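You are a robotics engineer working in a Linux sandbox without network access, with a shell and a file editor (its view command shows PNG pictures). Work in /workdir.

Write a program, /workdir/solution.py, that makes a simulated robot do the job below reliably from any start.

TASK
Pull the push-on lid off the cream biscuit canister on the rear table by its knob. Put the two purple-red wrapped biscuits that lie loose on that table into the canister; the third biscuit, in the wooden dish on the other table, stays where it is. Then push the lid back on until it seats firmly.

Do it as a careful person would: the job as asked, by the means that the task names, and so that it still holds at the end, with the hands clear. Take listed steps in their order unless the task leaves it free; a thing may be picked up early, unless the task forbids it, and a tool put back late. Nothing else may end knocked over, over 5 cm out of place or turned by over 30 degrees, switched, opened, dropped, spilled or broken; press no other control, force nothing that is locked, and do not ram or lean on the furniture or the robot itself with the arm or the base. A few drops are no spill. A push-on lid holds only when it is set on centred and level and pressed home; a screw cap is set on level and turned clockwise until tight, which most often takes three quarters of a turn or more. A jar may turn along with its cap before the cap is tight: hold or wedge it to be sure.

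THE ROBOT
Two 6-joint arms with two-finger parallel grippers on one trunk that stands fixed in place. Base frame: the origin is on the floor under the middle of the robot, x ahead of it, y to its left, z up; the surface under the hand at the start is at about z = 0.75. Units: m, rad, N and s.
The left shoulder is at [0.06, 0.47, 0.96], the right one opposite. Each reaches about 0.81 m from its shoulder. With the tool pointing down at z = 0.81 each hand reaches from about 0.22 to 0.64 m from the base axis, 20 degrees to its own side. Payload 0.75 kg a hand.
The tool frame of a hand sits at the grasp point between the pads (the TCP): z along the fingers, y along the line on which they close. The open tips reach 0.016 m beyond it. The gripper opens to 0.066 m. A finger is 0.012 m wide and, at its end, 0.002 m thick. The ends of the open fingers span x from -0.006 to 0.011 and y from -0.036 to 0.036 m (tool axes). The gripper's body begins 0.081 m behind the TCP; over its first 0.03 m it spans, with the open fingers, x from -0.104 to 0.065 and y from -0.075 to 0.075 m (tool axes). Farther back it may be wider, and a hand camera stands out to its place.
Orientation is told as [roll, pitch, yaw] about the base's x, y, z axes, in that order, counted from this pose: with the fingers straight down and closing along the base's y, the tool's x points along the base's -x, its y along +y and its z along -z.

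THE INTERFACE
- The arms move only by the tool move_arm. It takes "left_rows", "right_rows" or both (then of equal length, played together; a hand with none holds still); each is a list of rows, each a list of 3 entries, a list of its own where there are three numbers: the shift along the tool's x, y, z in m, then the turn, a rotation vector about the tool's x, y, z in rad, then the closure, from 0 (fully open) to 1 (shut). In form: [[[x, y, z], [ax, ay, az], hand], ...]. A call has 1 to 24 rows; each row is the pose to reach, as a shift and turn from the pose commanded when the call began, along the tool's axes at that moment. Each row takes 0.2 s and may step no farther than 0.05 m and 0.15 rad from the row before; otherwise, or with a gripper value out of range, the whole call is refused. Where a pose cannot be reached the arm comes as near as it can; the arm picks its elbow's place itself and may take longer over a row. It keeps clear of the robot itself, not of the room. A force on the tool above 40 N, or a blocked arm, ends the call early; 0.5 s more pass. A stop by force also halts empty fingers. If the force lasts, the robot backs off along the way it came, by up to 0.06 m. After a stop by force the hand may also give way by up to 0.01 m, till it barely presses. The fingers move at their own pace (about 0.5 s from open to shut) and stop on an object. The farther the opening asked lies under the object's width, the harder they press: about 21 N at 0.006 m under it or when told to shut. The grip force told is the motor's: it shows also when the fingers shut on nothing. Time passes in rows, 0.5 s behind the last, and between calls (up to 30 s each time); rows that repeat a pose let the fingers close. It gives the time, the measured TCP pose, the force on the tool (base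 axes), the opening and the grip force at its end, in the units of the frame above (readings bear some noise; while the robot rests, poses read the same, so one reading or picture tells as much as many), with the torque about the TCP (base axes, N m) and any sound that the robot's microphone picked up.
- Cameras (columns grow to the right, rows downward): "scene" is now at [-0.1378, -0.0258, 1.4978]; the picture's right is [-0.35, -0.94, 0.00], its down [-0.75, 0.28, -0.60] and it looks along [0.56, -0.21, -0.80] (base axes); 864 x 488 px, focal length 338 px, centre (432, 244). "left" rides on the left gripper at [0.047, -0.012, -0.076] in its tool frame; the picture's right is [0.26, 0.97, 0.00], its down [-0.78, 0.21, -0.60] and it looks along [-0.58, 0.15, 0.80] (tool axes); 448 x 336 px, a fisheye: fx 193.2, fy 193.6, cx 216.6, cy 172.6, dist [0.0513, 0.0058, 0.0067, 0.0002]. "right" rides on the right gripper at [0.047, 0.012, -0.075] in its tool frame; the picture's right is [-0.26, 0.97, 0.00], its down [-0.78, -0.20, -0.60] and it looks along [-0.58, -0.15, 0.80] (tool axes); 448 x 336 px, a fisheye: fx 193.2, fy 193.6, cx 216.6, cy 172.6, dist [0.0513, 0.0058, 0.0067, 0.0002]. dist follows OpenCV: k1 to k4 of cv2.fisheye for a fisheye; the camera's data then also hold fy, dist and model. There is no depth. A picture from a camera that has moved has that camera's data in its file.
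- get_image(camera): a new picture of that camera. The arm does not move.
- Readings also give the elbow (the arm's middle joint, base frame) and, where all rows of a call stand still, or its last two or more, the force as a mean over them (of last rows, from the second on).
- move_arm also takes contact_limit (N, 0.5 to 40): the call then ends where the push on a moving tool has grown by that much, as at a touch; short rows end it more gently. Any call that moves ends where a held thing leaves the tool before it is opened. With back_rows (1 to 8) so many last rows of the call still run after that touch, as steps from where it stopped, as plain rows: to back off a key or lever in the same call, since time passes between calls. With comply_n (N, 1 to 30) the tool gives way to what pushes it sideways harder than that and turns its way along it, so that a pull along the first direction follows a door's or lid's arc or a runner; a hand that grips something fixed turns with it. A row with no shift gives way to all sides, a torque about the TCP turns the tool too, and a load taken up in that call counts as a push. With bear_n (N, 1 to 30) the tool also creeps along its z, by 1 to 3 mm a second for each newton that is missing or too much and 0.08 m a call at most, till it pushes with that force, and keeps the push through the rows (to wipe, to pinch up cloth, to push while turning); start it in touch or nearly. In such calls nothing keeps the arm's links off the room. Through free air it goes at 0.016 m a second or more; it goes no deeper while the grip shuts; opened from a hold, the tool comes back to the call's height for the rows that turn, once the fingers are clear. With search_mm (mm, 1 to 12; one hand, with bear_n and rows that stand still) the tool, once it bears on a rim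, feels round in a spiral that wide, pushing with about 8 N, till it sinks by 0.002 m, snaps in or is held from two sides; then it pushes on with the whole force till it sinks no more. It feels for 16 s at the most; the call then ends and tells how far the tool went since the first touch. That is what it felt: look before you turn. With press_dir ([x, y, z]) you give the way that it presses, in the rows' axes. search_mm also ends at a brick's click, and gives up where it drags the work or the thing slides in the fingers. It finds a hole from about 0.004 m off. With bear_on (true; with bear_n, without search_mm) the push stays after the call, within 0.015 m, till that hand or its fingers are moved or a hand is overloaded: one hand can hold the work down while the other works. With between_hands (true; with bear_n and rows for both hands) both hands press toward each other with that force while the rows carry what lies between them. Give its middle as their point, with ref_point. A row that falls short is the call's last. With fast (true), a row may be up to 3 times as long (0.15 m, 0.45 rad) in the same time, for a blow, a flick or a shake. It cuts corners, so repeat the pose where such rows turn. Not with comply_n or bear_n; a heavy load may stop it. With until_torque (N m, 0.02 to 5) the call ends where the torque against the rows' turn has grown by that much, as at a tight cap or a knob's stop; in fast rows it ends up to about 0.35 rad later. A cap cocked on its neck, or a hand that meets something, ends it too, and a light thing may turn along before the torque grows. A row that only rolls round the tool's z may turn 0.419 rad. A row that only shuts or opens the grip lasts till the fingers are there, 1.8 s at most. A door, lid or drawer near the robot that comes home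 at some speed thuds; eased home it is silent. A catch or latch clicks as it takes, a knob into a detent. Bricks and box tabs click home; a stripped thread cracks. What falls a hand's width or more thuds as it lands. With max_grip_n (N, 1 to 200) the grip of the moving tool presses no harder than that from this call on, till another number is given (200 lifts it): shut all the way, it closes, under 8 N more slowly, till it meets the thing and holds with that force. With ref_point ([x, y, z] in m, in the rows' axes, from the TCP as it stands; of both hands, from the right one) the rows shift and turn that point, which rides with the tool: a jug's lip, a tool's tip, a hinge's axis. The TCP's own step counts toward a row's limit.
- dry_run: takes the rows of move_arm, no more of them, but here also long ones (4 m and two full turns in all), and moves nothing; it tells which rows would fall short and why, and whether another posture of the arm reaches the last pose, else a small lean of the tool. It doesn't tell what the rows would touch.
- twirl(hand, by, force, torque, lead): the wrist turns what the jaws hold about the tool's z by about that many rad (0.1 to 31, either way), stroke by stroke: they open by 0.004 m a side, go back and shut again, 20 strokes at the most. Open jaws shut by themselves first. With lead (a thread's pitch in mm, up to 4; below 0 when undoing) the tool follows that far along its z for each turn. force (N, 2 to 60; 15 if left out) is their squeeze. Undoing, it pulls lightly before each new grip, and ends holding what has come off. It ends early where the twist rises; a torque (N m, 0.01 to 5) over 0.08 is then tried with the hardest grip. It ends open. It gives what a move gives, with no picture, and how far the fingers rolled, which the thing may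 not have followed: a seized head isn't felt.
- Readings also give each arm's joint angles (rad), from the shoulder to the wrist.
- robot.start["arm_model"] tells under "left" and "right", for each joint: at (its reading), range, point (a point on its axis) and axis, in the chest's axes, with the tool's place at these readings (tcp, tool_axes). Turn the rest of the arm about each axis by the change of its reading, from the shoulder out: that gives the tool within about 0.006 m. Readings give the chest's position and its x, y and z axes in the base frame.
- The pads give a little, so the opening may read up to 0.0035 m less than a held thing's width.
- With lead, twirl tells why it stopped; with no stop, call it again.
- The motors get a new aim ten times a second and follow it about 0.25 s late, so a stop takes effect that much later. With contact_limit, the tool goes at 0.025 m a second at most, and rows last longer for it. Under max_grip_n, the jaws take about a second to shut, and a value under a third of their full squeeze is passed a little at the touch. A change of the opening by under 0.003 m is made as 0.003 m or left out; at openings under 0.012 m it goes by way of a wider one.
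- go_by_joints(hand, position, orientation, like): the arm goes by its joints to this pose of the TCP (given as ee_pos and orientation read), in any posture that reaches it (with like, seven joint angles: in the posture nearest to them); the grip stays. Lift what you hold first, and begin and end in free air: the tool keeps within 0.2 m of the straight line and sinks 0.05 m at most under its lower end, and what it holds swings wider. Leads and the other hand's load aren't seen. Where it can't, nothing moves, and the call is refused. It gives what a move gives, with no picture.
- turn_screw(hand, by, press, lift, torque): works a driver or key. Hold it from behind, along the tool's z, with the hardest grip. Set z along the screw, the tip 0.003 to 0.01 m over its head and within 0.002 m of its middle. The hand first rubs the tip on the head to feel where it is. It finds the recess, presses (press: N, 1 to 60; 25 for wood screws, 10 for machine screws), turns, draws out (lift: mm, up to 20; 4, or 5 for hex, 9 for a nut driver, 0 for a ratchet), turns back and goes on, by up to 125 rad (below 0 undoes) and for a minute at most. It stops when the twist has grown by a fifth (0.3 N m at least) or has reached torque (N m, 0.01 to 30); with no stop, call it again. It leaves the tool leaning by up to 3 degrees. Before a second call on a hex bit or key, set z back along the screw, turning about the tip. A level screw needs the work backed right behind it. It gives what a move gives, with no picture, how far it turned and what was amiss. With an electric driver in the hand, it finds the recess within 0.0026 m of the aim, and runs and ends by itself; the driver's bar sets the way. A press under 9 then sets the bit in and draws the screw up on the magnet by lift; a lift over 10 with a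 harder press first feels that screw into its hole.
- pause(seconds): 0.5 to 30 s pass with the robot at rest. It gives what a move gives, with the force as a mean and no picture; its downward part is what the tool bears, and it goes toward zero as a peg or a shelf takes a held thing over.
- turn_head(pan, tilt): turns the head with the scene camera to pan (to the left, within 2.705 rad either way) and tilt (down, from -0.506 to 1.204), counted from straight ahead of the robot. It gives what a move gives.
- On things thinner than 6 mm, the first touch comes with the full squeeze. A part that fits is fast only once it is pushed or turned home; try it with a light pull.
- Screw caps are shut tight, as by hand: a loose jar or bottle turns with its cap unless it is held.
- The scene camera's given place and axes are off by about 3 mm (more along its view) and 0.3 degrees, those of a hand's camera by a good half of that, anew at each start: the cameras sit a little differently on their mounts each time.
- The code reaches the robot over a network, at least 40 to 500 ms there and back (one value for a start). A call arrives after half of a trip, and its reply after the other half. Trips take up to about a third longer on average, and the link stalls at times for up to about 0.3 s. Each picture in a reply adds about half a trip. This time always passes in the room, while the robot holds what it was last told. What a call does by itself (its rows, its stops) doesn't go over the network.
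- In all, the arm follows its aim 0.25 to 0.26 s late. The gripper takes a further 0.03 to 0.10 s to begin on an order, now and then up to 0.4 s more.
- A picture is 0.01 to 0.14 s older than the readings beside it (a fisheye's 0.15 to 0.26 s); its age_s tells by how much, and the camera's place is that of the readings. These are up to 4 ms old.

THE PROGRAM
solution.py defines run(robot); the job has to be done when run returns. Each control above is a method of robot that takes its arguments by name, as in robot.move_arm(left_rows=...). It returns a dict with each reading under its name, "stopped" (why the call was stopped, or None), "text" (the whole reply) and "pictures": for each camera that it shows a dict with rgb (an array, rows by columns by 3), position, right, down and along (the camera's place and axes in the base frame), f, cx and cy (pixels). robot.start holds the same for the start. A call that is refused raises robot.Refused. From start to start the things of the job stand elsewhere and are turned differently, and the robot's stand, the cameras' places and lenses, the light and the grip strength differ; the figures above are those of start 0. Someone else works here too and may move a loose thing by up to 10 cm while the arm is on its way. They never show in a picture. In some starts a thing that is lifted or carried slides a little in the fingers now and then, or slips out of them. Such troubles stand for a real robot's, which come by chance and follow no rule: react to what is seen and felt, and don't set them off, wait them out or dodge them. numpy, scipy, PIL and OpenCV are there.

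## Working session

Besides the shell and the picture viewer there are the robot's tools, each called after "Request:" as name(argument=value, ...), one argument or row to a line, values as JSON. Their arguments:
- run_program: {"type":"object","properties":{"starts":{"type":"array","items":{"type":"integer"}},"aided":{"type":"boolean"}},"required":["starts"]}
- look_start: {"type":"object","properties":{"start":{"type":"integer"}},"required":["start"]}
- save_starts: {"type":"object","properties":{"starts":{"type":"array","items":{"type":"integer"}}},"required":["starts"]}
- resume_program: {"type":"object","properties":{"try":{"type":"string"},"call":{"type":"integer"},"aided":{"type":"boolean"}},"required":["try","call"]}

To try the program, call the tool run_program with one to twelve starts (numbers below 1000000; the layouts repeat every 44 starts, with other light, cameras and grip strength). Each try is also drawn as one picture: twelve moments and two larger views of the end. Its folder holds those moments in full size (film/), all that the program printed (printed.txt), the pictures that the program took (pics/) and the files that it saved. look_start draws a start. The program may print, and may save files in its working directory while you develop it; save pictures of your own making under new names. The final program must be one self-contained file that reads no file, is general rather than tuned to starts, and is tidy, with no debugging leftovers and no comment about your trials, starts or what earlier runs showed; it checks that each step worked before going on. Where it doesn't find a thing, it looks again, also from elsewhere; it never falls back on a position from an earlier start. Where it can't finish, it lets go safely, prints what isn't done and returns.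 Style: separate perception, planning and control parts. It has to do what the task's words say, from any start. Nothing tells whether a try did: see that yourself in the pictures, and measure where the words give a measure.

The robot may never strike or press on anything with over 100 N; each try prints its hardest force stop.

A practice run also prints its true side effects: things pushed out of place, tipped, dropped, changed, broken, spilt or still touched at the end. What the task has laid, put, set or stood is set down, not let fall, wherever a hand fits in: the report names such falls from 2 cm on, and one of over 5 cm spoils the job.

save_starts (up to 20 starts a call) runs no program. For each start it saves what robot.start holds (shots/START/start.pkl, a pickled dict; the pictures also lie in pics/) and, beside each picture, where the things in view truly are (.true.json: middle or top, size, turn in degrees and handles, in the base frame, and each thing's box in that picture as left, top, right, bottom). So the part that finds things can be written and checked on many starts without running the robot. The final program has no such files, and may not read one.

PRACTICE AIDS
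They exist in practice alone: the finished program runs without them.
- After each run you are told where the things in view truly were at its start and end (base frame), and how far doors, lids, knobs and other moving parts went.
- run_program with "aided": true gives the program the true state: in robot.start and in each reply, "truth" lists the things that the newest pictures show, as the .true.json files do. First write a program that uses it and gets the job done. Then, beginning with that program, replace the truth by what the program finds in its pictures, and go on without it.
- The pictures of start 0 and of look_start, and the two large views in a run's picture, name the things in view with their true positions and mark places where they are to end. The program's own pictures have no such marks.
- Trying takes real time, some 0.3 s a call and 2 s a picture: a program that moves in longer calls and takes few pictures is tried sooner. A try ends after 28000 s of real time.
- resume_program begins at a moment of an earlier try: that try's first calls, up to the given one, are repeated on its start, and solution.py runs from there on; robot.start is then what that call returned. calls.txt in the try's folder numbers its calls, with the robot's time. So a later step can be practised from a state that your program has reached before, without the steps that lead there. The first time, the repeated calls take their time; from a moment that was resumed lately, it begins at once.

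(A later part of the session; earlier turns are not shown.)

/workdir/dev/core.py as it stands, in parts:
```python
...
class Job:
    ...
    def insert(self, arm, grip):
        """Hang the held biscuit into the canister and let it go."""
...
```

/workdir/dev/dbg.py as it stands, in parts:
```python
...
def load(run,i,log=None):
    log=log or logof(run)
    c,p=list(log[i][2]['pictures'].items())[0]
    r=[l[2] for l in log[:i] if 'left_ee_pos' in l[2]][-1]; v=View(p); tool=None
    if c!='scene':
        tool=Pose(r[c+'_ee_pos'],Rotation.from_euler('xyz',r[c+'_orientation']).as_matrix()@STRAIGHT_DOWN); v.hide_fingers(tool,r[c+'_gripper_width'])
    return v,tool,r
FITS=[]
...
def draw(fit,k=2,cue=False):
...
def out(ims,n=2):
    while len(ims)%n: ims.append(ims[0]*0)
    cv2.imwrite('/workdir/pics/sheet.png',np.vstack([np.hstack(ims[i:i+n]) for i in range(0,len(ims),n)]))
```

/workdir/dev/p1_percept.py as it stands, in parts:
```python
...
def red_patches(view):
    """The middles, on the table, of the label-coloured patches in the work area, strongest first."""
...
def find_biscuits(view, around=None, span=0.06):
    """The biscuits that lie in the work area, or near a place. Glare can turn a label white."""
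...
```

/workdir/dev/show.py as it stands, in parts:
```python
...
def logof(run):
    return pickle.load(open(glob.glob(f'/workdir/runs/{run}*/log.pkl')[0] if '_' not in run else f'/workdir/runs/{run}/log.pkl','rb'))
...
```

```bash
cd /workdir/dev; cat p2_plan.py
```

```text
# ======================================================================================
# Planning
# ======================================================================================

SIDES = ("left", "right")
SHOULDERS = {"left": np.array([0.06, 0.47, 0.96]), "right": np.array([0.06, -0.47, 0.96])}
UPPER_ARM = np.array([0.0595, 0.0, 0.3])
FOREARM = 0.3
HAND_LENGTH = 0.2
# Waist, shoulder, elbow, forearm roll, wrist pitch, hand roll: within the joints' stops,
# and short of the stretched elbow and the straight wrist.
JOINT_RANGE = np.array([[-2.0, -1.3, 0.48, -2.6, 0.1, -2.9], [2.0, 1.15, 2.9, 2.6, 2.1, 2.9]])
STRAIGHT_DOWN = np.diag([-1.0, 1.0, -1.0])
PARKED = np.array([0.0, -0.25, 1.55, 0.0, 1.6, 0.0])
STRETCHED = 0.3                  # the least elbow angle that can still be steered
EASY_REACH = 0.575               # from the shoulder to the wrist
TRAVEL_Z = RIM_Z + KNOB_TOP + 0.03
BASE_PLATE = (Pose([0.0, 0.0, 0.733]), np.array([0.36, 1.22, 0.2]))
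NO_LOAD = np.zeros((0, 3))

SWERVES = (0.0, -0.4, 0.4, -0.8, 0.8)
KNOB_IN_HAND = np.array([0.0025, 0.0, 0.008])
KNOB_TILTS = (0.4, 0.6, 0.8, 1.0)
RELEASE_OPENING = 0.042
HANGING_HEIGHT = 0.125           # over the place of release: there a biscuit clears the rim
PAD_END = np.array([0.003, 0.0, 0.011])
PICK_TILTS = (0.65, 0.5, 0.8)
INSERTION_TILTS = (0.45, 0.6, 0.75, 0.9, 1.05)
RELAY_TILTS = (0.0, 0.3, 0.55, 0.8)
RELAY_TWISTS = [(skew, lean) for skew in (0.0, -0.3, 0.3, -0.55, 0.55) for lean in (0.0, -0.15, 0.15)]


def hand_attitude(azimuth, tilt, camera_low=True):
    """Fingers tilted from the vertical towards an azimuth, closing along a level line."""
    return rot_z(azimuth) @ rot_y(-tilt) @ STRAIGHT_DOWN @ rot_z(0.0 if camera_low else np.pi)


def azimuth_of(tool):
    """The way that a hand with its camera low is tilted."""
    return bearing(tool.R[:, 1]) - np.pi / 2


def facing(grip, azimuth):
    """The same grip, turned about the vertical through the thing."""
    return Pose([0, 0, 0], rot_z(azimuth - azimuth_of(grip))) @ grip


def arm_chain(side, joints):
    """The elbow, the wrist and the tool's pose at these joint angles."""
    R = rot_z(joints[0]) @ rot_y(joints[1])
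    elbow = SHOULDERS[side] + R @ UPPER_ARM
    R = R @ rot_y(joints[2])
    wrist = elbow + FOREARM * R[:, 2]
    R = R @ rot_z(joints[3]) @ rot_y(joints[4]) @ rot_z(joints[5])
    return elbow, wrist, Pose(wrist + HAND_LENGTH * R[:, 2], R)


def tool_pose(side, joints):
    return arm_chain(side, joints)[2]


def joint_torques(side, joints, force):
    """What the joints have to give for the tool to push with this force."""
    here = tool_pose(side, joints).p
    return np.array([(tool_pose(side, joints + step).p - here) @ force / 1e-5 for step in 1e-5 * np.eye(6)])


def solve_joints(side, tool):
    """The elbow-up joint angles for a tool pose, or for the nearest one if it is too far."""
    reach = tool.p - HAND_LENGTH * tool.axis - SHOULDERS[side]
    upper, crank = np.linalg.norm(UPPER_ARM), np.arctan2(UPPER_ARM[0], UPPER_ARM[2])
    bend = np.arccos(np.clip((reach @ reach - upper ** 2 - FOREARM ** 2) / (2 * upper * FOREARM), -1, 1))
    lean = (np.arctan2(np.hypot(reach[0], reach[1]), reach[2])
            - np.arctan2(FOREARM * np.sin(bend), upper + FOREARM * np.cos(bend)))
    waist = bearing(reach)
    M = (rot_z(waist) @ rot_y(lean + bend)).T @ tool.R
    return np.array([waist, lean - crank, bend + crank, np.arctan2(M[1, 2], M[0, 2]),
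                     np.arccos(np.clip(M[2, 2], -1, 1)), np.arctan2(M[2, 1], -M[2, 0])])


def joint_room(side, tool):
    """The least angle between a joint and the end of its range; below 0 the pose is out of reach."""
    joints = solve_joints(side, tool)
    return float(min((joints - JOINT_RANGE[0]).min(), (JOINT_RANGE[1] - joints).min()))


def lifted(side, tool, height):
    """The pose that much higher, drawn in towards the shoulder if it would stretch the arm."""
    tool = tool.raised(height)
    reach = tool.p - HAND_LENGTH * tool.axis - SHOULDERS[side]
    excess = np.hypot(reach[0], reach[1]) - np.sqrt(EASY_REACH ** 2 - reach[2] ** 2)
    return tool.shifted(-np.clip(excess, 0, 0.3 * height) * heading(bearing(reach)))


def lowest(tool, load):
    """The height of the lowest point of the hand and its load (points in the tool frame)."""
    return tool.apply(np.vstack([HAND_BODY, finger_points(FULL_OPENING)[::4], load]))[:, 2].min()


def aloft(side, tool, load=NO_LOAD):
    """The pose over this one at which the hand and its load clear everything on the table."""
    return lifted(side, tool, max(TRAVEL_Z - lowest(tool, load), 0))


def travel_path(side, start, end, load=NO_LOAD):
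    """Joint angles from one pose aloft to another, arched so that nothing dips on the way."""
    count = int(np.abs(end - start).max() / 0.12) + 2
    shares = np.arange(1, count + 1) / count
    floor = min(TRAVEL_Z, *(lowest(tool_pose(side, joints), load) for joints in (start, end))) - 0.01
    for arch in np.arange(0, 0.6, 0.04):
        path = start + np.outer(shares, end - start) - np.outer(np.sin(np.pi * shares), [0, arch, 0, 0, 0, 0])
        if all(lowest(tool_pose(side, joints), load) > floor for joints in path):
            break
    return list(path)


def cylinder_gap(points, centre, radius, top):
    aside = np.hypot(points[:, 0] - centre[0], points[:, 1] - centre[1]) - radius
    return np.hypot(np.maximum(aside, 0), np.maximum(points[:, 2] - top, 0))


def box_gap(points, pose, size):
    return np.linalg.norm(np.maximum(np.abs(pose.inverse().apply(points)) - size / 2, 0), axis=1)


def room_gap(world, points, but=None):
    """The distance from each point to the nearest thing on the table, leaving one out."""
    gaps = [world.table.gap(points), box_gap(points, *BASE_PLATE)]
    if world.canister is not but:
        gaps.append(cylinder_gap(points, world.canister.p, CAN_RADIUS, RIM_Z))
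    if world.lid is not None and world.lid is not but:
        gaps.append(cylinder_gap(points, world.lid.p, LID_RADIUS, world.lid.p[2] + 0.010))
        gaps.append(cylinder_gap(points, world.lid.p, KNOB_RADIUS, world.lid.p[2] + KNOB_TOP))
    gaps += [box_gap(points, biscuit, BISCUIT_SIZE) for biscuit in world.biscuits if biscuit is not but]
    return np.min(gaps, 0)


def stance_cost(world, side, tool, opening, at=None):
    """How awkward it is to come down to this pose at a thing; infinite if it cannot be done."""
    column = [tool, lifted(side, tool, 0.09), aloft(side, tool)]
    room = min(joint_room(side, pose) for pose in column)
    if room < 0.12 or np.ptp([solve_joints(side, pose) for pose in column], axis=0).max() > 1.2:
        return np.inf
    gap = np.inf
    for pose in column[:2]:
        elbow, wrist, _ = arm_chain(side, solve_joints(side, pose))
        body = pose.apply(HAND_BODY)
        gap = min(gap, room_gap(world, body).min() - 0.008, body[:, 2].min() - TABLE_Z - 0.005,
                  room_gap(world, pose.apply(finger_points(opening)), at).min(),
                  room_gap(world, np.linspace(elbow, wrist, 12)).min() - 0.055)
    if gap < 0.004:
        return np.inf
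    return 4 * max(0.35 - room, 0) + 100 * max(0.018 - gap, 0)


@dataclass
class Stance:
    side: str
    tool: Pose                   # in the frame of the thing that the hand is at, if there is one
    cost: float


def cheapest(options):
    return min((option for option in options if option.cost < np.inf), key=lambda option: option.cost, default=None)


def knob_grip(side, place, tilt, swerve=0.0):
    """The tool in the frame of a lid that lies here, with the knob between the ends of the pads."""
    R = hand_attitude(bearing(place - SHOULDERS[side]) + swerve, tilt)
    return Pose(KNOB_Z * UP - R @ KNOB_IN_HAND, R)


def knob_grasp(world, side, place, tilt):
    grasps = []
    for swerve in SWERVES:
        grip = knob_grip(side, place, tilt, swerve)
        cost = stance_cost(world, side, Pose(place) @ grip, LID.opening, world.lid)
        grasps.append(Stance(side, grip, cost + abs(swerve)))
    return cheapest(grasps)


def bare_spots(world, kind):
    spots = search_places(kind.rest_z, step=0.03)
    return spots[world.table.bare_radius(spots) >= kind.radius + 0.012]


def plan_rest(world, side, kind, grip):
    """The tool's pose for setting a held thing down on a bare spot, out of the way of the hands."""
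    spots = bare_spots(world, kind)
    costs = 30 * np.maximum(kind.radius + 0.035 - world.table.bare_radius(spots), 0)
    costs += 10 * np.maximum(np.linalg.norm((spots - SHOULDERS[side])[:, :2], axis=1) - 0.55, 0)
    for thing in [world.canister] + world.biscuits:
        costs += 8 * np.maximum(0.24 - np.linalg.norm((spots - thing.p)[:, :2], axis=1), 0)
    options = []
    for k in np.argsort(costs)[:40]:
        if len(options) >= 8 * len(SWERVES) and cheapest(options):
            break
        for swerve in SWERVES:
            tool = Pose(spots[k]) @ facing(grip, bearing(spots[k] - SHOULDERS[side]) + swerve)
            options.append(Stance(side, tool, costs[k] + abs(swerve) + stance_cost(world, side, tool, kind.opening)))
    return cheapest(options)


@dataclass
class LidMove:
    fetch: Stance                # in the frame of the lid
    leave: Stance
    cost: float


def plan_lid_move(world, plan_leaving):
    """Which hand takes the lid, and how, so that it can also leave it well."""
    moves = []
    for side, tilt in itertools.product(SIDES, KNOB_TILTS):
        fetch = knob_grasp(world, side, world.lid.p, tilt)
        leave = fetch and plan_leaving(fetch, tilt)
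        if leave:
            moves.append(LidMove(fetch, leave, fetch.cost + leave.cost + 0.5 * (tilt - KNOB_TILTS[0])))
    return cheapest(moves)


def plan_opening(world):
    return plan_lid_move(world, lambda fetch, tilt: plan_rest(world, fetch.side, LID, fetch.tool))


def plan_closing(world):
    return plan_lid_move(world, lambda fetch, tilt: knob_grasp(world, fetch.side, world.canister.p, tilt))


def dipped_lid(azimuth, dip, outside, depth):
    """The lid in the frame of the mouth, dipping its near edge this far outside the wall and under the rim."""
    edge = Pose([-CAN_RADIUS - outside, 0, -depth], rot_y(-dip))
    return Pose([0, 0, 0], rot_z(azimuth)) @ edge @ Pose([CAN_RADIUS, 0, LID_SKIRT], rot_z(-azimuth))


def biscuit_grip(end, tilt, along=0.027, skew=0.0, lean=0.0):
    """The tool in a biscuit's frame: across it, `along` from its middle, with the tips just over the table."""
    R = rot_z(end + skew) @ rot_x(lean) @ hand_attitude(0.0, tilt)
    tool = Pose(-along * heading(end) - R @ PAD_END, R)
    tips = tool.apply(finger_points(BISCUIT.opening))
    return tool.raised(0.0015 - BISCUIT_SIZE[2] / 2 - tips[:, 2].min())


@functools.lru_cache(maxsize=None)
def deepest_insertion(pick_tilt, tilt):
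    """The tool, in the frame of the mouth, that hangs a biscuit as deep as the fingers fit in.

    The hand is rolled over from the pick, so both tilts add up to stand the biscuit on end.
    """
    load = biscuit_grip(0.0, pick_tilt).inverse().apply(BISCUIT_SHAPE)
    points = np.vstack([load, finger_points(RELEASE_OPENING), HAND_BODY])
    R = hand_attitude(0.0, tilt, camera_low=False)
    for depth in np.arange(0.04, -0.02, -0.002):
        tools = [Pose([ahead, 0, -depth], R) for ahead in np.arange(0, 0.036, 0.002)]
        gaps = []
        for tool in tools:
            placed = tool.apply(points)
            gaps.append(np.hypot(np.hypot(placed[:, 0], placed[:, 1]) - MOUTH_RADIUS, np.maximum(placed[:, 2], 0)).min())
        if max(gaps) > 0.009:
            return tools[int(np.argmax(gaps))]
    return None


def mouth_lookout(insertion):
    """The tool, in the frame of the mouth, drawn back so far that the camera sees it past the load."""
    tool = insertion.raised(HANGING_HEIGHT)
    eye, ray = tool.apply(HAND_CAMERA), tool.R @ [-0.15, 0, 1]
    return tool.shifted(ray * eye[2] / ray[2] - eye)


def plan_insertion(world, side, pick_tilt):
    """The tool's pose, in the canister's frame, at which a biscuit picked with this tilt is let go."""
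    options = []
    radial = bearing(world.canister.p - SHOULDERS[side])
    for tilt, swerve in itertools.product(INSERTION_TILTS, np.arange(-3.0, 3.1, 0.3)):
        deepest = deepest_insertion(pick_tilt, tilt)
        if deepest is not None:
            tool = Pose([0, 0, 0], rot_z(radial + swerve)) @ deepest
            above = (tool.raised(HANGING_HEIGHT + 0.015), mouth_lookout(tool))
            if min(joint_room(side, world.canister @ pose) for pose in above) > 0.12:
                cost = stance_cost(world, side, world.canister @ tool, RELEASE_OPENING, world.canister)
                options.append(Stance(side, tool, cost + 40 * (0.03 + deepest.p[2]) + 0.1 * abs(swerve)))
    return cheapest(options)


@dataclass
class BiscuitMove:
    biscuit: Pose
    fetch: Stance
    insertion: Stance            # None if the biscuit is only moved to a better place
    place: Pose
    cost: float


class BiscuitPlanner:
    """Brings a biscuit to the canister: at once, or by way of a place where it is better taken."""

    def __init__(self, world):
        self.world = world
        self.insertions = {(side, tilt): plan_insertion(world, side, tilt) for side in SIDES for tilt in PICK_TILTS}

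    def direct(self, biscuit, ends=(0.0, np.pi)):
        moves = []
        for ((side, tilt), insertion), end in itertools.product(self.insertions.items(), ends):
            if insertion:
                grip = biscuit_grip(end, tilt)
                cost = stance_cost(self.world, side, biscuit @ grip, BISCUIT.opening, biscuit)
                cost += abs(tilt - PICK_TILTS[0])
                moves.append(BiscuitMove(biscuit, Stance(side, grip, cost), insertion, None, cost + insertion.cost))
        return cheapest(moves)

    def _relay_grasps(self, biscuit):
        grasps = []
        for side, end, tilt, (skew, lean) in itertools.product(SIDES, (0.0, np.pi), RELAY_TILTS, RELAY_TWISTS):
            for along in (0.0, 0.022, -0.022):
                grip = biscuit_grip(end, tilt, along, skew, lean)
                cost = stance_cost(self.world, side, biscuit @ grip, BISCUIT.opening, biscuit)
                grasps.append(Stance(side, grip, cost + 3 * abs(skew) + 5 * abs(lean) + 10 * abs(along)))
        return sorted((grasp for grasp in grasps if grasp.cost < np.inf), key=lambda grasp: grasp.cost)

    def _relay_places(self):
        places = []
        spots = bare_spots(self.world, BISCUIT)
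        for spot, yaw in itertools.product(spots, np.arange(-1.6, 1.7, 0.8)):
            onward = self.direct(Pose(spot, rot_z(yaw)), ends=(0.0,))
            if onward:
                crowded = 30 * max(0.09 - self.world.table.bare_radius(spot), 0)
                places.append((onward.cost + crowded, Pose(spot, rot_z(yaw))))
        return sorted(places, key=lambda place: place[0])

    def relay(self, biscuit):
        best = None
        for fetch, (onward, place), end in itertools.product(
                self._relay_grasps(biscuit)[:12], self._relay_places(), (0.0, np.pi)):
            least = fetch.cost + onward + flat_distance(place.p, biscuit.p)
            if best is None or least < best.cost:
                place = place @ Pose([0, 0, 0], rot_z(end))
                cost = least + stance_cost(self.world, fetch.side, place @ fetch.tool, BISCUIT.opening, biscuit)
                best = cheapest([move for move in (best, BiscuitMove(biscuit, fetch, None, place, cost)) if move])
        return best

    def best_move(self):
        for plan in (self.direct, self.relay):
            move = cheapest(filter(None, map(plan, self.world.biscuits)))
            if move:
                return move
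        return None


def lookout(place):
    """A hand and a pose, high over the table, from which its camera looks at this place."""
    side = min(SIDES, key=lambda side: flat_distance(place, SHOULDERS[side]))
    azimuth = bearing(place - SHOULDERS[side])
    distance = np.clip(flat_distance(place, SHOULDERS[side]) - 0.02, 0.3, 0.55)
    spot = SHOULDERS[side] + distance * heading(azimuth)
    return side, Pose([spot[0], spot[1], TRAVEL_Z + 0.03], hand_attitude(azimuth, 0.1))
```

```bash
cd /workdir/dev; cat p3_ctrl.py; cat dwrap.py notes.sh show.py dbg.py
```

```text
# ======================================================================================
# Control
# ======================================================================================

class Setback(Exception):
    """A step did not work out."""


class Link:
    """The robot and its newest readings."""

    def __init__(self, robot):
        self.robot = robot
        self.readings = robot.start
        self.sounds = ""

    def call(self, name, **arguments):
        reply = getattr(self.robot, name)(**arguments)
        if "left_ee_pos" in reply:
            self.readings = reply
        self.sounds += str(reply.get("heard") or "")
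        return reply

    def look(self, camera):
        return View(self.call("get_image", camera=camera)["pictures"][camera])


class Arm:
    """Moves one arm so that its readings, not merely its commands, arrive at a pose.

    A soft joint rests short of its aim by a sag and by its friction, which both grow with the
    weight that it bears. They are added to the aim, and so is the error that was left nearby.
    """

    SAG = np.array([0, -0.045, -0.0185, 0, -0.014, 0])                   # for each m of lever
    LOAD_FRICTION = np.array([0, 0.0215, 0.006, 0, 0.005, 0])
    FRICTION = np.array([0.0024, 0.007, 0.005, 0.0025, 0.003, 0.0025])
    STIFFNESS = np.array([600, 300, 600, 100, 100, 100])                 # N m for each rad
    ROWS = 24

    def __init__(self, link, side):
        self.link, self.side = link, side
        self.mirror = np.array([1, 1, 1, 1, 1, 1] if side == "right" else [-1, 1, 1, -1, 1, -1])
        self.command = self.pose
        self.command_known = False
        self.closure = float(np.clip(1 - self.opening / FULL_OPENING, 0, 1))
        self.held = None         # the kind of thing in the fingers
        self.hold = None         # the tool in that thing's frame
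        self.trim = np.zeros(6)

    def _reading(self, name):
        return self.link.readings[f"{self.side}_{name}"]

    @property
    def pose(self):
        return Pose(self._reading("ee_pos"),
                    Rotation.from_euler("xyz", self._reading("orientation")).as_matrix() @ STRAIGHT_DOWN)

    @property
    def joints(self):
        return solve_joints(self.side, self.pose)

    @property
    def opening(self):
        return self._reading("gripper_width")

    @property
    def load(self):
        """The held thing's points in the tool frame."""
        return self.hold.inverse().apply(self.held.shape) if self.held else NO_LOAD

    def _aim(self, joints, way=0.0):
        """The joint angles to ask for, so that joints that turn this way (-1 to 1) arrive here."""
        elbow, wrist, tool = arm_chain(self.side, joints)
        upper, fore, hand = np.diff([SHOULDERS[self.side], elbow, wrist, tool.p], axis=0) @ heading(joints[0])
        levers = np.array([0, 1.35 * upper + fore + 0.4 * hand, fore + 0.4 * hand, 0, hand, 0])
        return joints + self.trim + self.SAG * levers + way * (self.FRICTION + self.LOAD_FRICTION * np.abs(levers))

    def _aims(self, path):
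        """The commanded poses that bring the joints along a path."""
        last = self.joints
        way = (solve_joints(self.side, self.command) - self._aim(last)) / (self._aim(last, 1) - self._aim(last))
        aims = []
        for joints in path:
            way = np.clip(np.clip(way, -1, 1) + (joints - last) / 0.002, -1, 1)
            self.trim *= np.exp(-np.abs(joints - last).max() / 0.4)
            aims.append(tool_pose(self.side, self._aim(joints, way)))
            last = joints
        return aims

    def _send(self, aims, repeats, **options):
        """Run through these commanded poses; returns why the robot stopped early, if it did."""
        poses = []
        for start, end in zip([self.command] + aims, aims):
            step = max(np.linalg.norm(end.p - start.p) / 0.048,
                       np.linalg.norm(turn_vector(start.R.T @ end.R)) / 0.145)
            poses += [start.towards(end, k / (int(step) + 1)) for k in range(1, int(step) + 2)]
        poses += [poses[-1]] * repeats
        for first in range(0, len(poses), self.ROWS):
            batch = poses[first:first + self.ROWS]
            steps = [self.command.inverse() @ pose for pose in batch]
            rows = [[step.p.tolist(), turn_vector(step.R).tolist(), self.closure] for step in steps]
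            stopped = self.link.call("move_arm", **{f"{self.side}_rows": rows}, **options)["stopped"]
            if stopped:
                self.command, self.command_known = self.pose, False
                return stopped
            self.command = batch[-1]
        return None

    def _follow(self, path, free):
        stopped = self._send(self._aims(path), repeats=2)
        if stopped and free:
            raise Setback(f"the {self.side} arm was stopped ({stopped})")
        if free:
            self.trim = np.clip(self.trim + 0.7 * (path[-1] - self.joints), -0.025, 0.025)
        return stopped

    def _anchor(self):
        """In free air: give an absolute command, since all other moves count from the last one."""
        if not self.command_known or self._reading("joint angles")[5] < 0:
            joints = self.joints
            self.command = tool_pose(self.side, self._aim(joints))
            self.link.call("go_by_joints", hand=self.side, position=self.command.p.tolist(),
                           orientation=Rotation.from_matrix(self.command.R @ STRAIGHT_DOWN).as_euler("xyz").tolist(),
                           like=np.insert(joints * self.mirror, 2, 0.0).tolist())
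            self.command_known = True

    def move(self, *targets, speed=0.12, free=True):
        """Go along straight lines through these poses. Unless `free`, the hand may touch things."""
        path = []
        for start, end in zip((self.pose,) + targets, targets):
            turning = np.linalg.norm(turn_vector(start.R.T @ end.R))
            count = int(max(np.linalg.norm(end.p - start.p) / (0.2 * speed), turning / speed)) + 1
            path += [solve_joints(self.side, start.towards(end, k / count)) for k in range(1, count + 1)]
        if path[-1][2] < STRETCHED:
            raise Setback(f"a pose is out of the {self.side} arm's reach")
        return self._follow(path, free)

    def settle(self, target, tolerance=0.0015, speed=0.12):
        """Go straight to a pose in free air and work off what error is left."""
        for _ in range(4):
            self.move(target, speed=speed)
            if np.linalg.norm(self.pose.p - target.p) < tolerance:
                break

    def relax(self):
        """Stop pushing on whatever the hand touches."""
        self._send([tool_pose(self.side, self._aim(self.joints))], repeats=1)

    def lower(self, start, depth, step=0.003):
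        """Go down from a pose in small steps until something holds the hand up; tells whether it did."""
        drag = None
        for sunk in np.linspace(0, depth, int(np.ceil(depth / step)) + 1)[1:]:
            stopped = self.move(start.raised(-sunk), speed=0.04, free=False)
            force = self._reading("wrist_force")[2]
            drag = drag or np.clip(force, 6, 12)
            if stopped or force > drag + 5 or self.pose.p[2] > start.p[2] - sunk + 0.007:
                self.relax()
                return True
        return False

    def push(self, force):
        """Push down on what the hand touches, with about this force and none to the side."""
        torques = joint_torques(self.side, self.joints, -force * UP)
        aim = tool_pose(self.side, self._aim(self.joints, np.clip(torques, -1, 1)) + torques / self.STIFFNESS)
        return self._send([self.command.towards(aim, share) for share in (0.25, 0.5, 0.75, 1.0)], repeats=2)

    def rise(self):
        """Go up until the hand and its load are clear of everything on the table."""
        height = TRAVEL_Z - lowest(self.pose, self.load)
        if height > 0.02:
            self.move(lifted(self.side, self.pose, min(height, 0.09)), aloft(self.side, self.pose, self.load))

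    def _travel(self, joints):
        self.rise()
        self._anchor()
        if np.abs(joints - self.joints).max() > 0.03:
            self._follow(travel_path(self.side, self.joints, joints, self.load), free=True)

    def go_over(self, tool):
        self._travel(solve_joints(self.side, aloft(self.side, tool, self.load)))

    def park(self):
        self._travel(PARKED)

    def set_opening(self, opening, force=200):
        self.closure = float(np.clip(1 - opening / FULL_OPENING, 0, 1))
        self._send([self.command], repeats=2, max_grip_n=force)

    def grip(self, kind, hold):
        self.set_opening(0.0, kind.squeeze)
        self.held, self.hold = kind, hold
        self.check_grip()

    def has_grip(self):
        return self.held is not None and -0.006 < self.opening - self.held.width < 0.012

    def check_grip(self):
        if not self.has_grip():
            raise Setback(f"the {self.side} hand does not hold what it should")

    def release(self, opening):
        self.held = self.hold = None
        self.set_opening(opening)

    def look(self, with_load=False):
        view = self.link.look(self.side)
        view.hide_fingers(self.pose, self.opening)
        if self.held and not with_load:
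            view.hide(self.pose.apply(self.load), 6)
        return view

    def hide_in(self, view):
        """Mark the arm, the hand and the load as hidden in the head camera's view."""
        elbow, wrist, tool = arm_chain(self.side, self.joints)
        for ends in ((SHOULDERS[self.side], elbow), (elbow, wrist)):
            view.hide(np.vstack([end + box_points([-0.05] * 3, [0.05] * 3) for end in ends]))
        for part in filter(len, (HAND_BODY, finger_points(FULL_OPENING), self.load)):
            view.hide(tool.apply(part), 6)


# ---------------- development wrapper ----------------
import pickle, time, traceback
np.set_printoptions(precision=4, suppress=True, linewidth=170)
class Logged:
    def __init__(s, robot):
        s._r = robot; s.start = robot.start; s.Refused = robot.Refused; s.log = [('start', {}, robot.start)]; s.last = robot.start
    def __getattr__(s, name):
        def f(**k):
            r = getattr(s._r, name)(**k)
            s.log.append((name, k, r))
            if 'truth' in r: s.last = r
            if r.get('stopped') or r.get('heard'): note(name, 'stopped:', r.get('stopped'), 'heard:', r.get('heard'))
            return r
        return f
    def save(s):
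        pickle.dump(s.log, open('log.pkl', 'wb'))
        pickle.dump(LAGS, open('lags.pkl', 'wb'))
        open('notes.txt', 'w').write('\n'.join(NOTES) + '\n')
LAGS = []; NOTES = []; ROBOT = None
def note(*a): NOTES.append(f'{len(ROBOT.log) - 1:3d} ' + ' '.join(map(str, a)))
def mm(v): return np.round(np.asarray(v) * 1000, 1)
def truth(name):
    return [t for t in ROBOT.last.get('truth', []) if t['name'] == name]
def tstate():
    return ' '.join(f"{t['name'][:3]}{t['centre']}t{t['tilt']}" for n in ('biscuit canister', 'lid', 'wrapped biscuit') for t in truth(n) if t['centre'][0] < .9)
def rel(az=0.0):
    c, l = truth('biscuit canister'), truth('lid')
    if not (c and l): return 'unseen ' + tstate()
    d = rot_z(-az) @ (np.array(l[0]['centre']) - c[0]['centre'] - [0, 0, .076])
    return f"lid{mm(d).round()} t{l[0]['tilt']} can{c[0]['centre']} t{c[0]['tilt']}"
_follow0 = Arm._follow
def _follow1(self, path, free, **o):
    st = self.joints; way = np.sign(path[-1] - (path[-2] if len(path) > 1 else st))
    r = _follow0(self, path, free, **o)
    if self.command_known:
        LAGS.append(dict(i=len(ROBOT.log) - 1, side=self.side, free=free, start=st, target=path[-1], cmd=solve_joints(self.side, self.command), meas=self.joints, way=way, n=len(path),
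                         wrench=np.r_[self._reading('wrist_force'), self._reading('ft_torque')], err=self.pose.p - tool_pose(self.side, path[-1]).p))
    return r
Arm._follow = _follow1
def spy(owner, name, show=None):
    f = getattr(owner, name) if owner else globals()[name]
    def g(*a, **k):
        if not show: note('>', name, tstate())
        r = f(*a, **k)
        if show: note(name, show(r, *a))
        return r
    setattr(owner, name, g) if owner else globals().__setitem__(name, g)
def sg(s): return 'None' if s is None else f'{s.pose.p} tilt{np.degrees(s.pose.axis[:2]).round(1)} yaw{np.degrees(s.pose.yaw):.0f} sup{s.support:.2f} seen{s.seen:.2f}'
spy(None, 'find_lid', lambda r, v, *a: ('S ' if v.fisheye is None else 'H ') + sg(r))
spy(None, 'find_mouth', lambda r, v, *a: ('S ' if v.fisheye is None else 'H ') + sg(r))
spy(None, 'find_biscuits', lambda r, v, *a: ('S ' if v.fisheye is None else 'H ') + ' | '.join(map(sg, r)))
spy(Arm, 'lower', lambda r, s, st, *a: f'{r} sunk {mm(st.p - s.pose.p)} {rel() if s.held is LID and s.pose.p[2] > .87 else tstate()}')
spy(None, 'fit_held_lid', lambda r, v, g: f'{sg(r)} d{mm(r.pose.p - g.p)} {np.degrees(angle_between(r.pose.axis, g.axis)):.1f}')
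spy(Arm, 'push', lambda r, s, f: f"{f} {s._reading('wrist_force')} {rel()}")
spy(Arm, 'grip', lambda r, s, *a: f'{s.opening} {tstate()}')
for n in ('open_canister', 'pick_biscuit', 'insert', 'put_down', 'search', 'close_canister', 'survey', 'set_aside', 'hook_lid'):
    if hasattr(Job, n): spy(Job, n)
_init0 = Setback.__init__
def _init1(self, *a): note('SETBACK', *a); _init0(self, *a)
Setback.__init__ = _init1
main = globals().get('run')
def run(robot):
    global ROBOT
    ROBOT = robot = Logged(robot)
    try:
        main(robot)
    except Exception:
        print(traceback.format_exc()[-900:])
    finally:
        print('END', rel(), [t['centre'] for t in truth('wrapped biscuit') if t['centre'][0] < .9])
        robot.save()
#!/bin/bash
# notes.sh RUN [pattern]
for d in /workdir/runs/$1*; do echo "== $d"; grep -E "${2:-.}" $d/notes.txt | sed 's/, /,/g; s/0\.\([0-9]\)/.\1/g' | cut -c1-${W:-170}; done
import pickle,sys,numpy as np,cv2,glob
def logof(run):
    return pickle.load(open(glob.glob(f'/workdir/runs/{run}*/log.pkl')[0] if '_' not in run else f'/workdir/runs/{run}/log.pkl','rb'))
if __name__=='__main__':
    ims=[]
    for a in sys.argv[1:]:
        run,ids=a.split(':'); log=logof(run)
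        if ids=='h': ids=[i for i,l in enumerate(log) if l[0]=='get_image' and l[1]['camera']!='scene']
        elif ids=='s': ids=[i for i,l in enumerate(log) if l[0]=='get_image' and l[1]['camera']=='scene']
        else: ids=map(int,ids.split(','))
        for i in ids:
            c,p=list(log[i][2]['pictures'].items())[0]; im=p['rgb'][:,:,::-1]
            if c=='scene': im=im[50:386,208:656]
            im=im.copy(); cv2.putText(im,f'{run}:{i}',(5,20),0,.6,(0,255,0),2); ims.append(im)
    n=min(4,len(ims))
    while len(ims)%n: ims.append(ims[0]*0)
    cv2.imwrite('/workdir/pics/sheet.png',np.vstack([np.hstack(ims[i:i+n]) for i in range(0,len(ims),n)]))
import sys,core
from core import *
from show import logof
np.set_printoptions(precision=4,suppress=True,linewidth=150)
def load(run,i,log=None):
    log=log or logof(run)
    c,p=list(log[i][2]['pictures'].items())[0]
    r=[l[2] for l in log[:i] if 'left_ee_pos' in l[2]][-1]; v=View(p); tool=None
    if c!='scene':
        tool=Pose(r[c+'_ee_pos'],Rotation.from_euler('xyz',r[c+'_orientation']).as_matrix()@STRAIGHT_DOWN); v.hide_fingers(tool,r[c+'_gripper_width'])
    return v,tool,r
FITS=[]
_f=core.fit_outline
def fo(view,parts,*a):
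    s=_f(view,parts,*a); FITS.append((view,parts,s)); return s
core.fit_outline=fo
def draw(fit,k=2,cue=False):
    v,parts,s=fit
    im=v.rgb[:,:,::-1].astype(np.uint8) if not cue else cv2.cvtColor(np.clip((v.cues[cue]-np.percentile(v.cues[cue],5))*400,0,255).astype(np.uint8),cv2.COLOR_GRAY2BGR)
    im=cv2.resize(im,None,fx=k,fy=k,interpolation=cv2.INTER_CUBIC)
    for sh,c,least,n in parts:
        px=v.project(v.outline(s.pose.apply(sh),n)); nn,g,st,vis=find_edges(v,c,px,2)
        for u,gg,ss,vv in zip(px,g,st,vis):
            col=(128,128,128) if not vv else (0,0,255) if ss<.8*least else (0,255,255) if abs(gg)>1.2 else (255,0,0)
            cv2.circle(im,(int((u[0]+.5)*k),int((u[1]+.5)*k)),2 if k>1 else 1,col,-1)
    cs,_=cv2.findContours(cv2.resize(v.hidden,None,fx=k,fy=k),cv2.RETR_LIST,cv2.CHAIN_APPROX_NONE); cv2.drawContours(im,cs,-1,(0,255,0),1)
    cv2.putText(im,f'{s.support:.2f}',(5,20),0,.6,(0,255,0),2)
    return im
def out(ims,n=2):
    while len(ims)%n: ims.append(ims[0]*0)
    cv2.imwrite('/workdir/pics/sheet.png',np.vstack([np.hstack(ims[i:i+n]) for i in range(0,len(ims),n)]))
```

```bash
cd /workdir/dev; ./notes.sh 020_start6 | cut -c1-220 | head -120
```

```text
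== /workdir/runs/020_start6
  0 > survey bis[.428,.155,.817]t0 lid[.428,.155,.893]t0 wra[.369,-.053,.758]t0 wra[.608,.282,.758]t0
  7 find_mouth S None
  7 find_lid S [.4246 .1572 .885 ] tilt[0. 0.] yaw0 sup.88 seen1.00
  7 find_biscuits S [ .3671 -.0491  .758 ] tilt[0. 0.] yaw55 sup1.00 seen1.00 | [.606  .2826 .758 ] tilt[0. 0.] yaw151 sup.96 seen1.00
  7 > open_canister bis[.428,.155,.817]t0 lid[.428,.155,.893]t0 wra[.369,-.053,.758]t0 wra[.608,.282,.758]t0
 11 find_lid H [.4304 .1569 .8801] tilt[-.1 -.9] yaw-0 sup.91 seen.75
 13 find_lid H [.4319 .1554 .8809] tilt[-.5 -1.3] yaw-0 sup.64 seen.81
 16 grip .0193 bis[.428,.155,.818]t0 lid[.428,.155,.893]t0 wra[.369,-.053,.758]t0 wra[.608,.282,.758]t0
 17 move_arm stopped: None heard: pop
 18 > put_down bis[.428,.154,.817]t0 lid[.429,.154,.929]t0 wra[.369,-.053,.758]t0 wra[.608,.282,.758]t0
 32 lower True sunk [-2.3 -1.2 25.1] bis[.428,.154,.817]t0 lid[.561,-.419,.772]t0 wra[.369,-.053,.758]t0 wra[.608,.282,.758]t0
 34 > survey bis[.428,.154,.817]t0 lid[.561,-.419,.772]t0 wra[.369,-.053,.758]t0 wra[.608,.282,.758]t0
 36 find_mouth S [.4249 .1568 .885 ] tilt[0. 0.] yaw0 sup1.00 seen1.00
 36 find_lid S [ .5599 -.4119  .764 ] tilt[0. 0.] yaw0 sup.95 seen1.00
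 36 find_biscuits S [ .3667 -.0496  .758 ] tilt[0. 0.] yaw55 sup.99 seen1.00 | [.6059 .2829 .758 ] tilt[0. 0.] yaw151 sup.88 seen1.00
 36 > pick_biscuit bis[.428,.154,.817]t0 lid[.561,-.419,.772]t0 wra[.369,-.053,.758]t0 wra[.608,.282,.758]t0
 42 find_biscuits H [ .3701 -.0495  .7422] tilt[-5.  -4.9] yaw50 sup1.00 seen1.00
 44 find_biscuits H [ .3649 -.0551  .7466] tilt[-7.1 -6.4] yaw50 sup.99 seen1.00
 50 grip .0334 bis[.428,.154,.817]t0 lid[.561,-.419,.772]t0 wra[.369,-.053,.758]t1 wra[.608,.282,.758]t0
 51 > insert bis[.428,.154,.817]t0 lid[.561,-.419,.772]t0 wra[.367,-.053,.787]t0 wra[.608,.282,.758]t0
 55 find_mouth H [.4408 .1492 .8909] tilt[-3.1 -.6] yaw-0 sup.92 seen.71
 64 lower False sunk [ .9 -.5 89.9] bis[.428,.154,.817]t0 lid[.561,-.419,.772]t0 wra[.439,.157,.874]t50 wra[.608,.282,.758]t0
 69 lower False sunk [ .8  .9 33.8] bis[.428,.155,.818]t0 lid[.561,-.419,.772]t0 wra[.436,.156,.838]t50 wra[.608,.282,.758]t0
 72 > survey bis[.428,.155,.817]t0 lid[.561,-.419,.772]t0 wra[.428,.154,.77]t13 wra[.608,.282,.758]t0
 76 find_mouth S [.4249 .1571 .885 ] tilt[0. 0.] yaw0 sup1.00 seen1.00
 76 find_lid S [ .5599 -.4119  .764 ] tilt[0. 0.] yaw0 sup.94 seen1.00
 76 find_biscuits S [.6057 .2829 .758 ] tilt[0. 0.] yaw151 sup.90 seen1.00
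 76 > pick_biscuit bis[.428,.155,.817]t0 lid[.561,-.419,.772]t0 wra[.428,.154,.77]t13 wra[.608,.282,.758]t0
 81 find_biscuits H [.6103 .2872 .7585] tilt[ 1.1 -3. ] yaw144 sup.99 seen1.00
 83 find_biscuits H [.6086 .2808 .7564] tilt[ 2.3 -3.9] yaw144 sup.95 seen1.00
 86 grip .0334 bis[.428,.155,.817]t0 lid[.561,-.419,.772]t0 wra[.609,.285,.758]t1
 87 > put_down bis[.428,.155,.817]t0 lid[.561,-.419,.772]t0 wra[.609,.284,.788]t1
 99 lower True sunk [-2.   3.4 16.9] bis[.428,.155,.817]t0 lid[.561,-.419,.772]t0 wra[.351,.026,.758]t1
101 > survey bis[.428,.155,.817]t0 lid[.561,-.419,.772]t0 wra[.351,.026,.758]t0
103 find_mouth S [.4249 .1572 .885 ] tilt[0. 0.] yaw0 sup1.00 seen1.00
103 find_lid S [ .5598 -.4119  .764 ] tilt[0. 0.] yaw0 sup.96 seen1.00
103 find_biscuits S [.3511 .0292 .758 ] tilt[0. 0.] yaw7 sup1.00 seen1.00
103 > pick_biscuit bis[.428,.155,.817]t0 lid[.561,-.419,.772]t0 wra[.351,.026,.758]t0
108 find_biscuits H [.3595 .0119 .7722] tilt[-.3 -.8] yaw1 sup1.00 seen1.00
110 find_biscuits H [.3879 .0151 .7347] tilt[-.2  .3] yaw90 sup.69 seen1.00
110 SETBACK a thing is not where it was seen
110 > survey bis[.428,.155,.817]t0 lid[.561,-.419,.772]t0 wra[.351,.026,.758]t0
113 find_mouth S [.425  .1572 .885 ] tilt[0. 0.] yaw0 sup1.00 seen1.00
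113 find_lid S [ .5598 -.4119  .764 ] tilt[0. 0.] yaw0 sup.95 seen1.00
113 find_biscuits S [.3513 .0291 .758 ] tilt[0. 0.] yaw7 sup1.00 seen1.00
113 > pick_biscuit bis[.428,.155,.817]t0 lid[.561,-.419,.772]t0 wra[.351,.026,.758]t0
118 find_biscuits H [.3602 .0123 .772 ] tilt[-.2 -.7] yaw1 sup1.00 seen1.00
120 find_biscuits H [.3879 .0146 .7344] tilt[-0.   .3] yaw90 sup.68 seen1.00
120 SETBACK a thing is not where it was seen
120 > survey bis[.428,.155,.817]t0 lid[.561,-.419,.772]t0 wra[.351,.026,.758]t0
123 find_mouth S [.4249 .1571 .885 ] tilt[0. 0.] yaw0 sup1.00 seen1.00
123 find_lid S [ .5598 -.4119  .764 ] tilt[0. 0.] yaw0 sup.95 seen1.00
123 find_biscuits S [.3514 .0292 .758 ] tilt[0. 0.] yaw7 sup1.00 seen1.00
123 > pick_biscuit bis[.428,.155,.817]t0 lid[.561,-.419,.772]t0 wra[.351,.026,.758]t0
128 find_biscuits H [.36   .0122 .7721] tilt[-.3 -.7] yaw1 sup1.00 seen1.00
130 find_biscuits H [.3886 .0142 .7345] tilt[ .1 -0. ] yaw90 sup.69 seen1.00
130 SETBACK a thing is not where it was seen
130 > survey bis[.428,.155,.817]t0 lid[.561,-.419,.772]t0 wra[.351,.026,.758]t0
133 find_mouth S [.425  .1571 .885 ] tilt[0. 0.] yaw0 sup1.00 seen1.00
133 find_lid S [ .5598 -.4119  .764 ] tilt[0. 0.] yaw0 sup.94 seen1.00
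133 find_biscuits S [.3513 .0292 .758 ] tilt[0. 0.] yaw7 sup1.00 seen1.00
133 > pick_biscuit bis[.428,.155,.817]t0 lid[.561,-.419,.772]t0 wra[.351,.026,.758]t0
138 find_biscuits H [.3598 .0121 .7719] tilt[-.2 -.8] yaw1 sup1.00 seen1.00
140 find_biscuits H [.3889 .015  .734 ] tilt[-.2 -.1] yaw90 sup.68 seen1.00
140 SETBACK a thing is not where it was seen
140 > survey bis[.428,.155,.817]t0 lid[.561,-.419,.772]t0 wra[.351,.026,.758]t0
143 find_mouth S [.4249 .1571 .885 ] tilt[0. 0.] yaw0 sup1.00 seen1.00
143 find_lid S [ .5598 -.4119  .764 ] tilt[0. 0.] yaw0 sup.95 seen1.00
143 find_biscuits S [.3514 .0292 .758 ] tilt[0. 0.] yaw7 sup1.00 seen1.00
143 > pick_biscuit bis[.428,.155,.817]t0 lid[.561,-.419,.772]t0 wra[.351,.026,.758]t0
148 find_biscuits H [.3599 .0124 .7723] tilt[-.2 -.6] yaw1 sup1.00 seen1.00
150 find_biscuits H [.3885 .0145 .7334] tilt[-.2  .2] yaw90 sup.68 seen1.00
150 SETBACK a thing is not where it was seen
150 > survey bis[.428,.155,.817]t0 lid[.561,-.419,.772]t0 wra[.351,.026,.758]t0
153 find_mouth S [.425  .1571 .885 ] tilt[0. 0.] yaw0 sup1.00 seen1.00
153 find_lid S [ .5598 -.412   .764 ] tilt[0. 0.] yaw0 sup.93 seen1.00
153 find_biscuits S [.3512 .0292 .758 ] tilt[0. 0.] yaw7 sup1.00 seen1.00
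153 > pick_biscuit bis[.428,.155,.817]t0 lid[.561,-.419,.772]t0 wra[.351,.026,.758]t0
158 find_biscuits H [.3597 .0122 .772 ] tilt[-.4 -.6] yaw1 sup1.00 seen1.00
160 find_biscuits H [.3875 .0152 .7356] tilt[.1 .3] yaw90 sup.62 seen1.00
160 SETBACK a thing is not where it was seen
160 > survey bis[.428,.155,.817]t0 lid[.561,-.419,.772]t0 wra[.351,.026,.758]t0
163 find_mouth S [.425  .1571 .885 ] tilt[0. 0.] yaw0 sup1.00 seen1.00
163 find_lid S [ .5598 -.4119  .764 ] tilt[0. 0.] yaw0 sup.95 seen1.00
163 find_biscuits S [.3514 .0292 .758 ] tilt[0. 0.] yaw7 sup1.00 seen1.00
163 > pick_biscuit bis[.428,.155,.817]t0 lid[.561,-.419,.772]t0 wra[.351,.026,.758]t0
168 find_biscuits H [.3599 .012  .7721] tilt[-.3 -1. ] yaw1 sup1.00 seen1.00
170 find_biscuits H [.3878 .015  .7345] tilt[-.2  .5] yaw90 sup.66 seen1.00
170 SETBACK a thing is not where it was seen
170 > survey bis[.428,.155,.817]t0 lid[.561,-.419,.772]t0 wra[.351,.026,.758]t0
173 find_mouth S [.425  .1572 .885 ] tilt[0. 0.] yaw0 sup1.00 seen1.00
173 find_lid S [ .5599 -.4118  .764 ] tilt[0. 0.] yaw0 sup.93 seen1.00
173 find_biscuits S [.3512 .0291 .758 ] tilt[0. 0.] yaw7 sup1.00 seen1.00
173 > pick_biscuit bis[.428,.155,.817]t0 lid[.561,-.419,.772]t0 wra[.351,.026,.758]t0
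178 find_biscuits H [.3599 .0123 .772 ] tilt[-.2 -.7] yaw1 sup1.00 seen1.00
180 find_biscuits H [.3879 .0153 .7348] tilt[-.1 -.4] yaw90 sup.68 seen1.00
180 SETBACK a thing is not where it was seen
180 > survey bis[.428,.155,.817]t0 lid[.561,-.419,.772]t0 wra[.351,.026,.758]t0
183 find_mouth S [.425  .1571 .885 ] tilt[0. 0.] yaw0 sup1.00 seen1.00
183 find_lid S [ .5598 -.4119  .764 ] tilt[0. 0.] yaw0 sup.95 seen1.00
183 find_biscuits S [.3514 .0292 .758 ] tilt[0. 0.] yaw7 sup1.00 seen1.00
183 > pick_biscuit bis[.428,.155,.817]t0 lid[.561,-.419,.772]t0 wra[.351,.026,.758]t0
188 find_biscuits H [.3597 .0123 .7722] tilt[-.2 -.4] yaw1 sup1.00 seen1.00
190 find_biscuits H [.3884 .0143 .7335] tilt[-.5  .1] yaw90 sup.68 seen1.00
190 SETBACK a thing is not where it was seen
190 > survey bis[.428,.155,.817]t0 lid[.561,-.419,.772]t0 wra[.351,.026,.758]t0
193 find_mouth S [.425  .1571 .885 ] tilt[0. 0.] yaw0 sup1.00 seen1.00
193 find_lid S [ .5599 -.4119  .764 ] tilt[0. 0.] yaw0 sup.93 seen1.00
193 find_biscuits S [.3514 .0292 .758 ] tilt[0. 0.] yaw7 sup1.00 seen1.00
193 > pick_biscuit bis[.428,.155,.817]t0 lid[.561,-.419,.772]t0 wra[.351,.026,.758]t0
198 find_biscuits H [.3596 .0117 .772 ] tilt[-.1 -.7] yaw1 sup1.00 seen1.00
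200 find_biscuits H [.3887 .0151 .7328] tilt[-.2 -.6] yaw90 sup.69 seen1.00
200 SETBACK a thing is not where it was seen
200 > survey bis[.428,.155,.817]t0 lid[.561,-.419,.772]t0 wra[.351,.026,.758]t0
203 find_mouth S [.425  .1571 .885 ] tilt[0. 0.] yaw0 sup1.00 seen1.00
203 find_lid S [ .5598 -.4119  .764 ] tilt[0. 0.] yaw0 sup.93 seen1.00
203 find_biscuits S [.3513 .0292 .758 ] tilt[0. 0.] yaw7 sup1.00 seen1.00
203 > pick_biscuit bis[.428,.155,.817]t0 lid[.561,-.419,.772]t0 wra[.351,.026,.758]t0
208 find_biscuits H [.3598 .0119 .7723] tilt[-.2 -.5] yaw1 sup1.00 seen1.00
```

```bash
cd /workdir/dev; cat > /tmp/a.py <<'E'
import sys; sys.path.insert(0,'/workdir/dev')
from dbg import *
ims=[]
log=logof('020_start6')
for i in (108,110):
    v,tool,r=load('020_start6',i,log); FITS.clear()
    print(red_patches(v))
    find_biscuits(v,np.array([.355,.02,.758]))
    ims+=[draw(FITS[0]),draw(FITS[0],cue='red')]
out(ims)
E
python3 /tmp/a.py
```

```text
[array([0.3634, 0.0123, 0.762 ])]
[array([0.3631, 0.0103, 0.762 ])]
```

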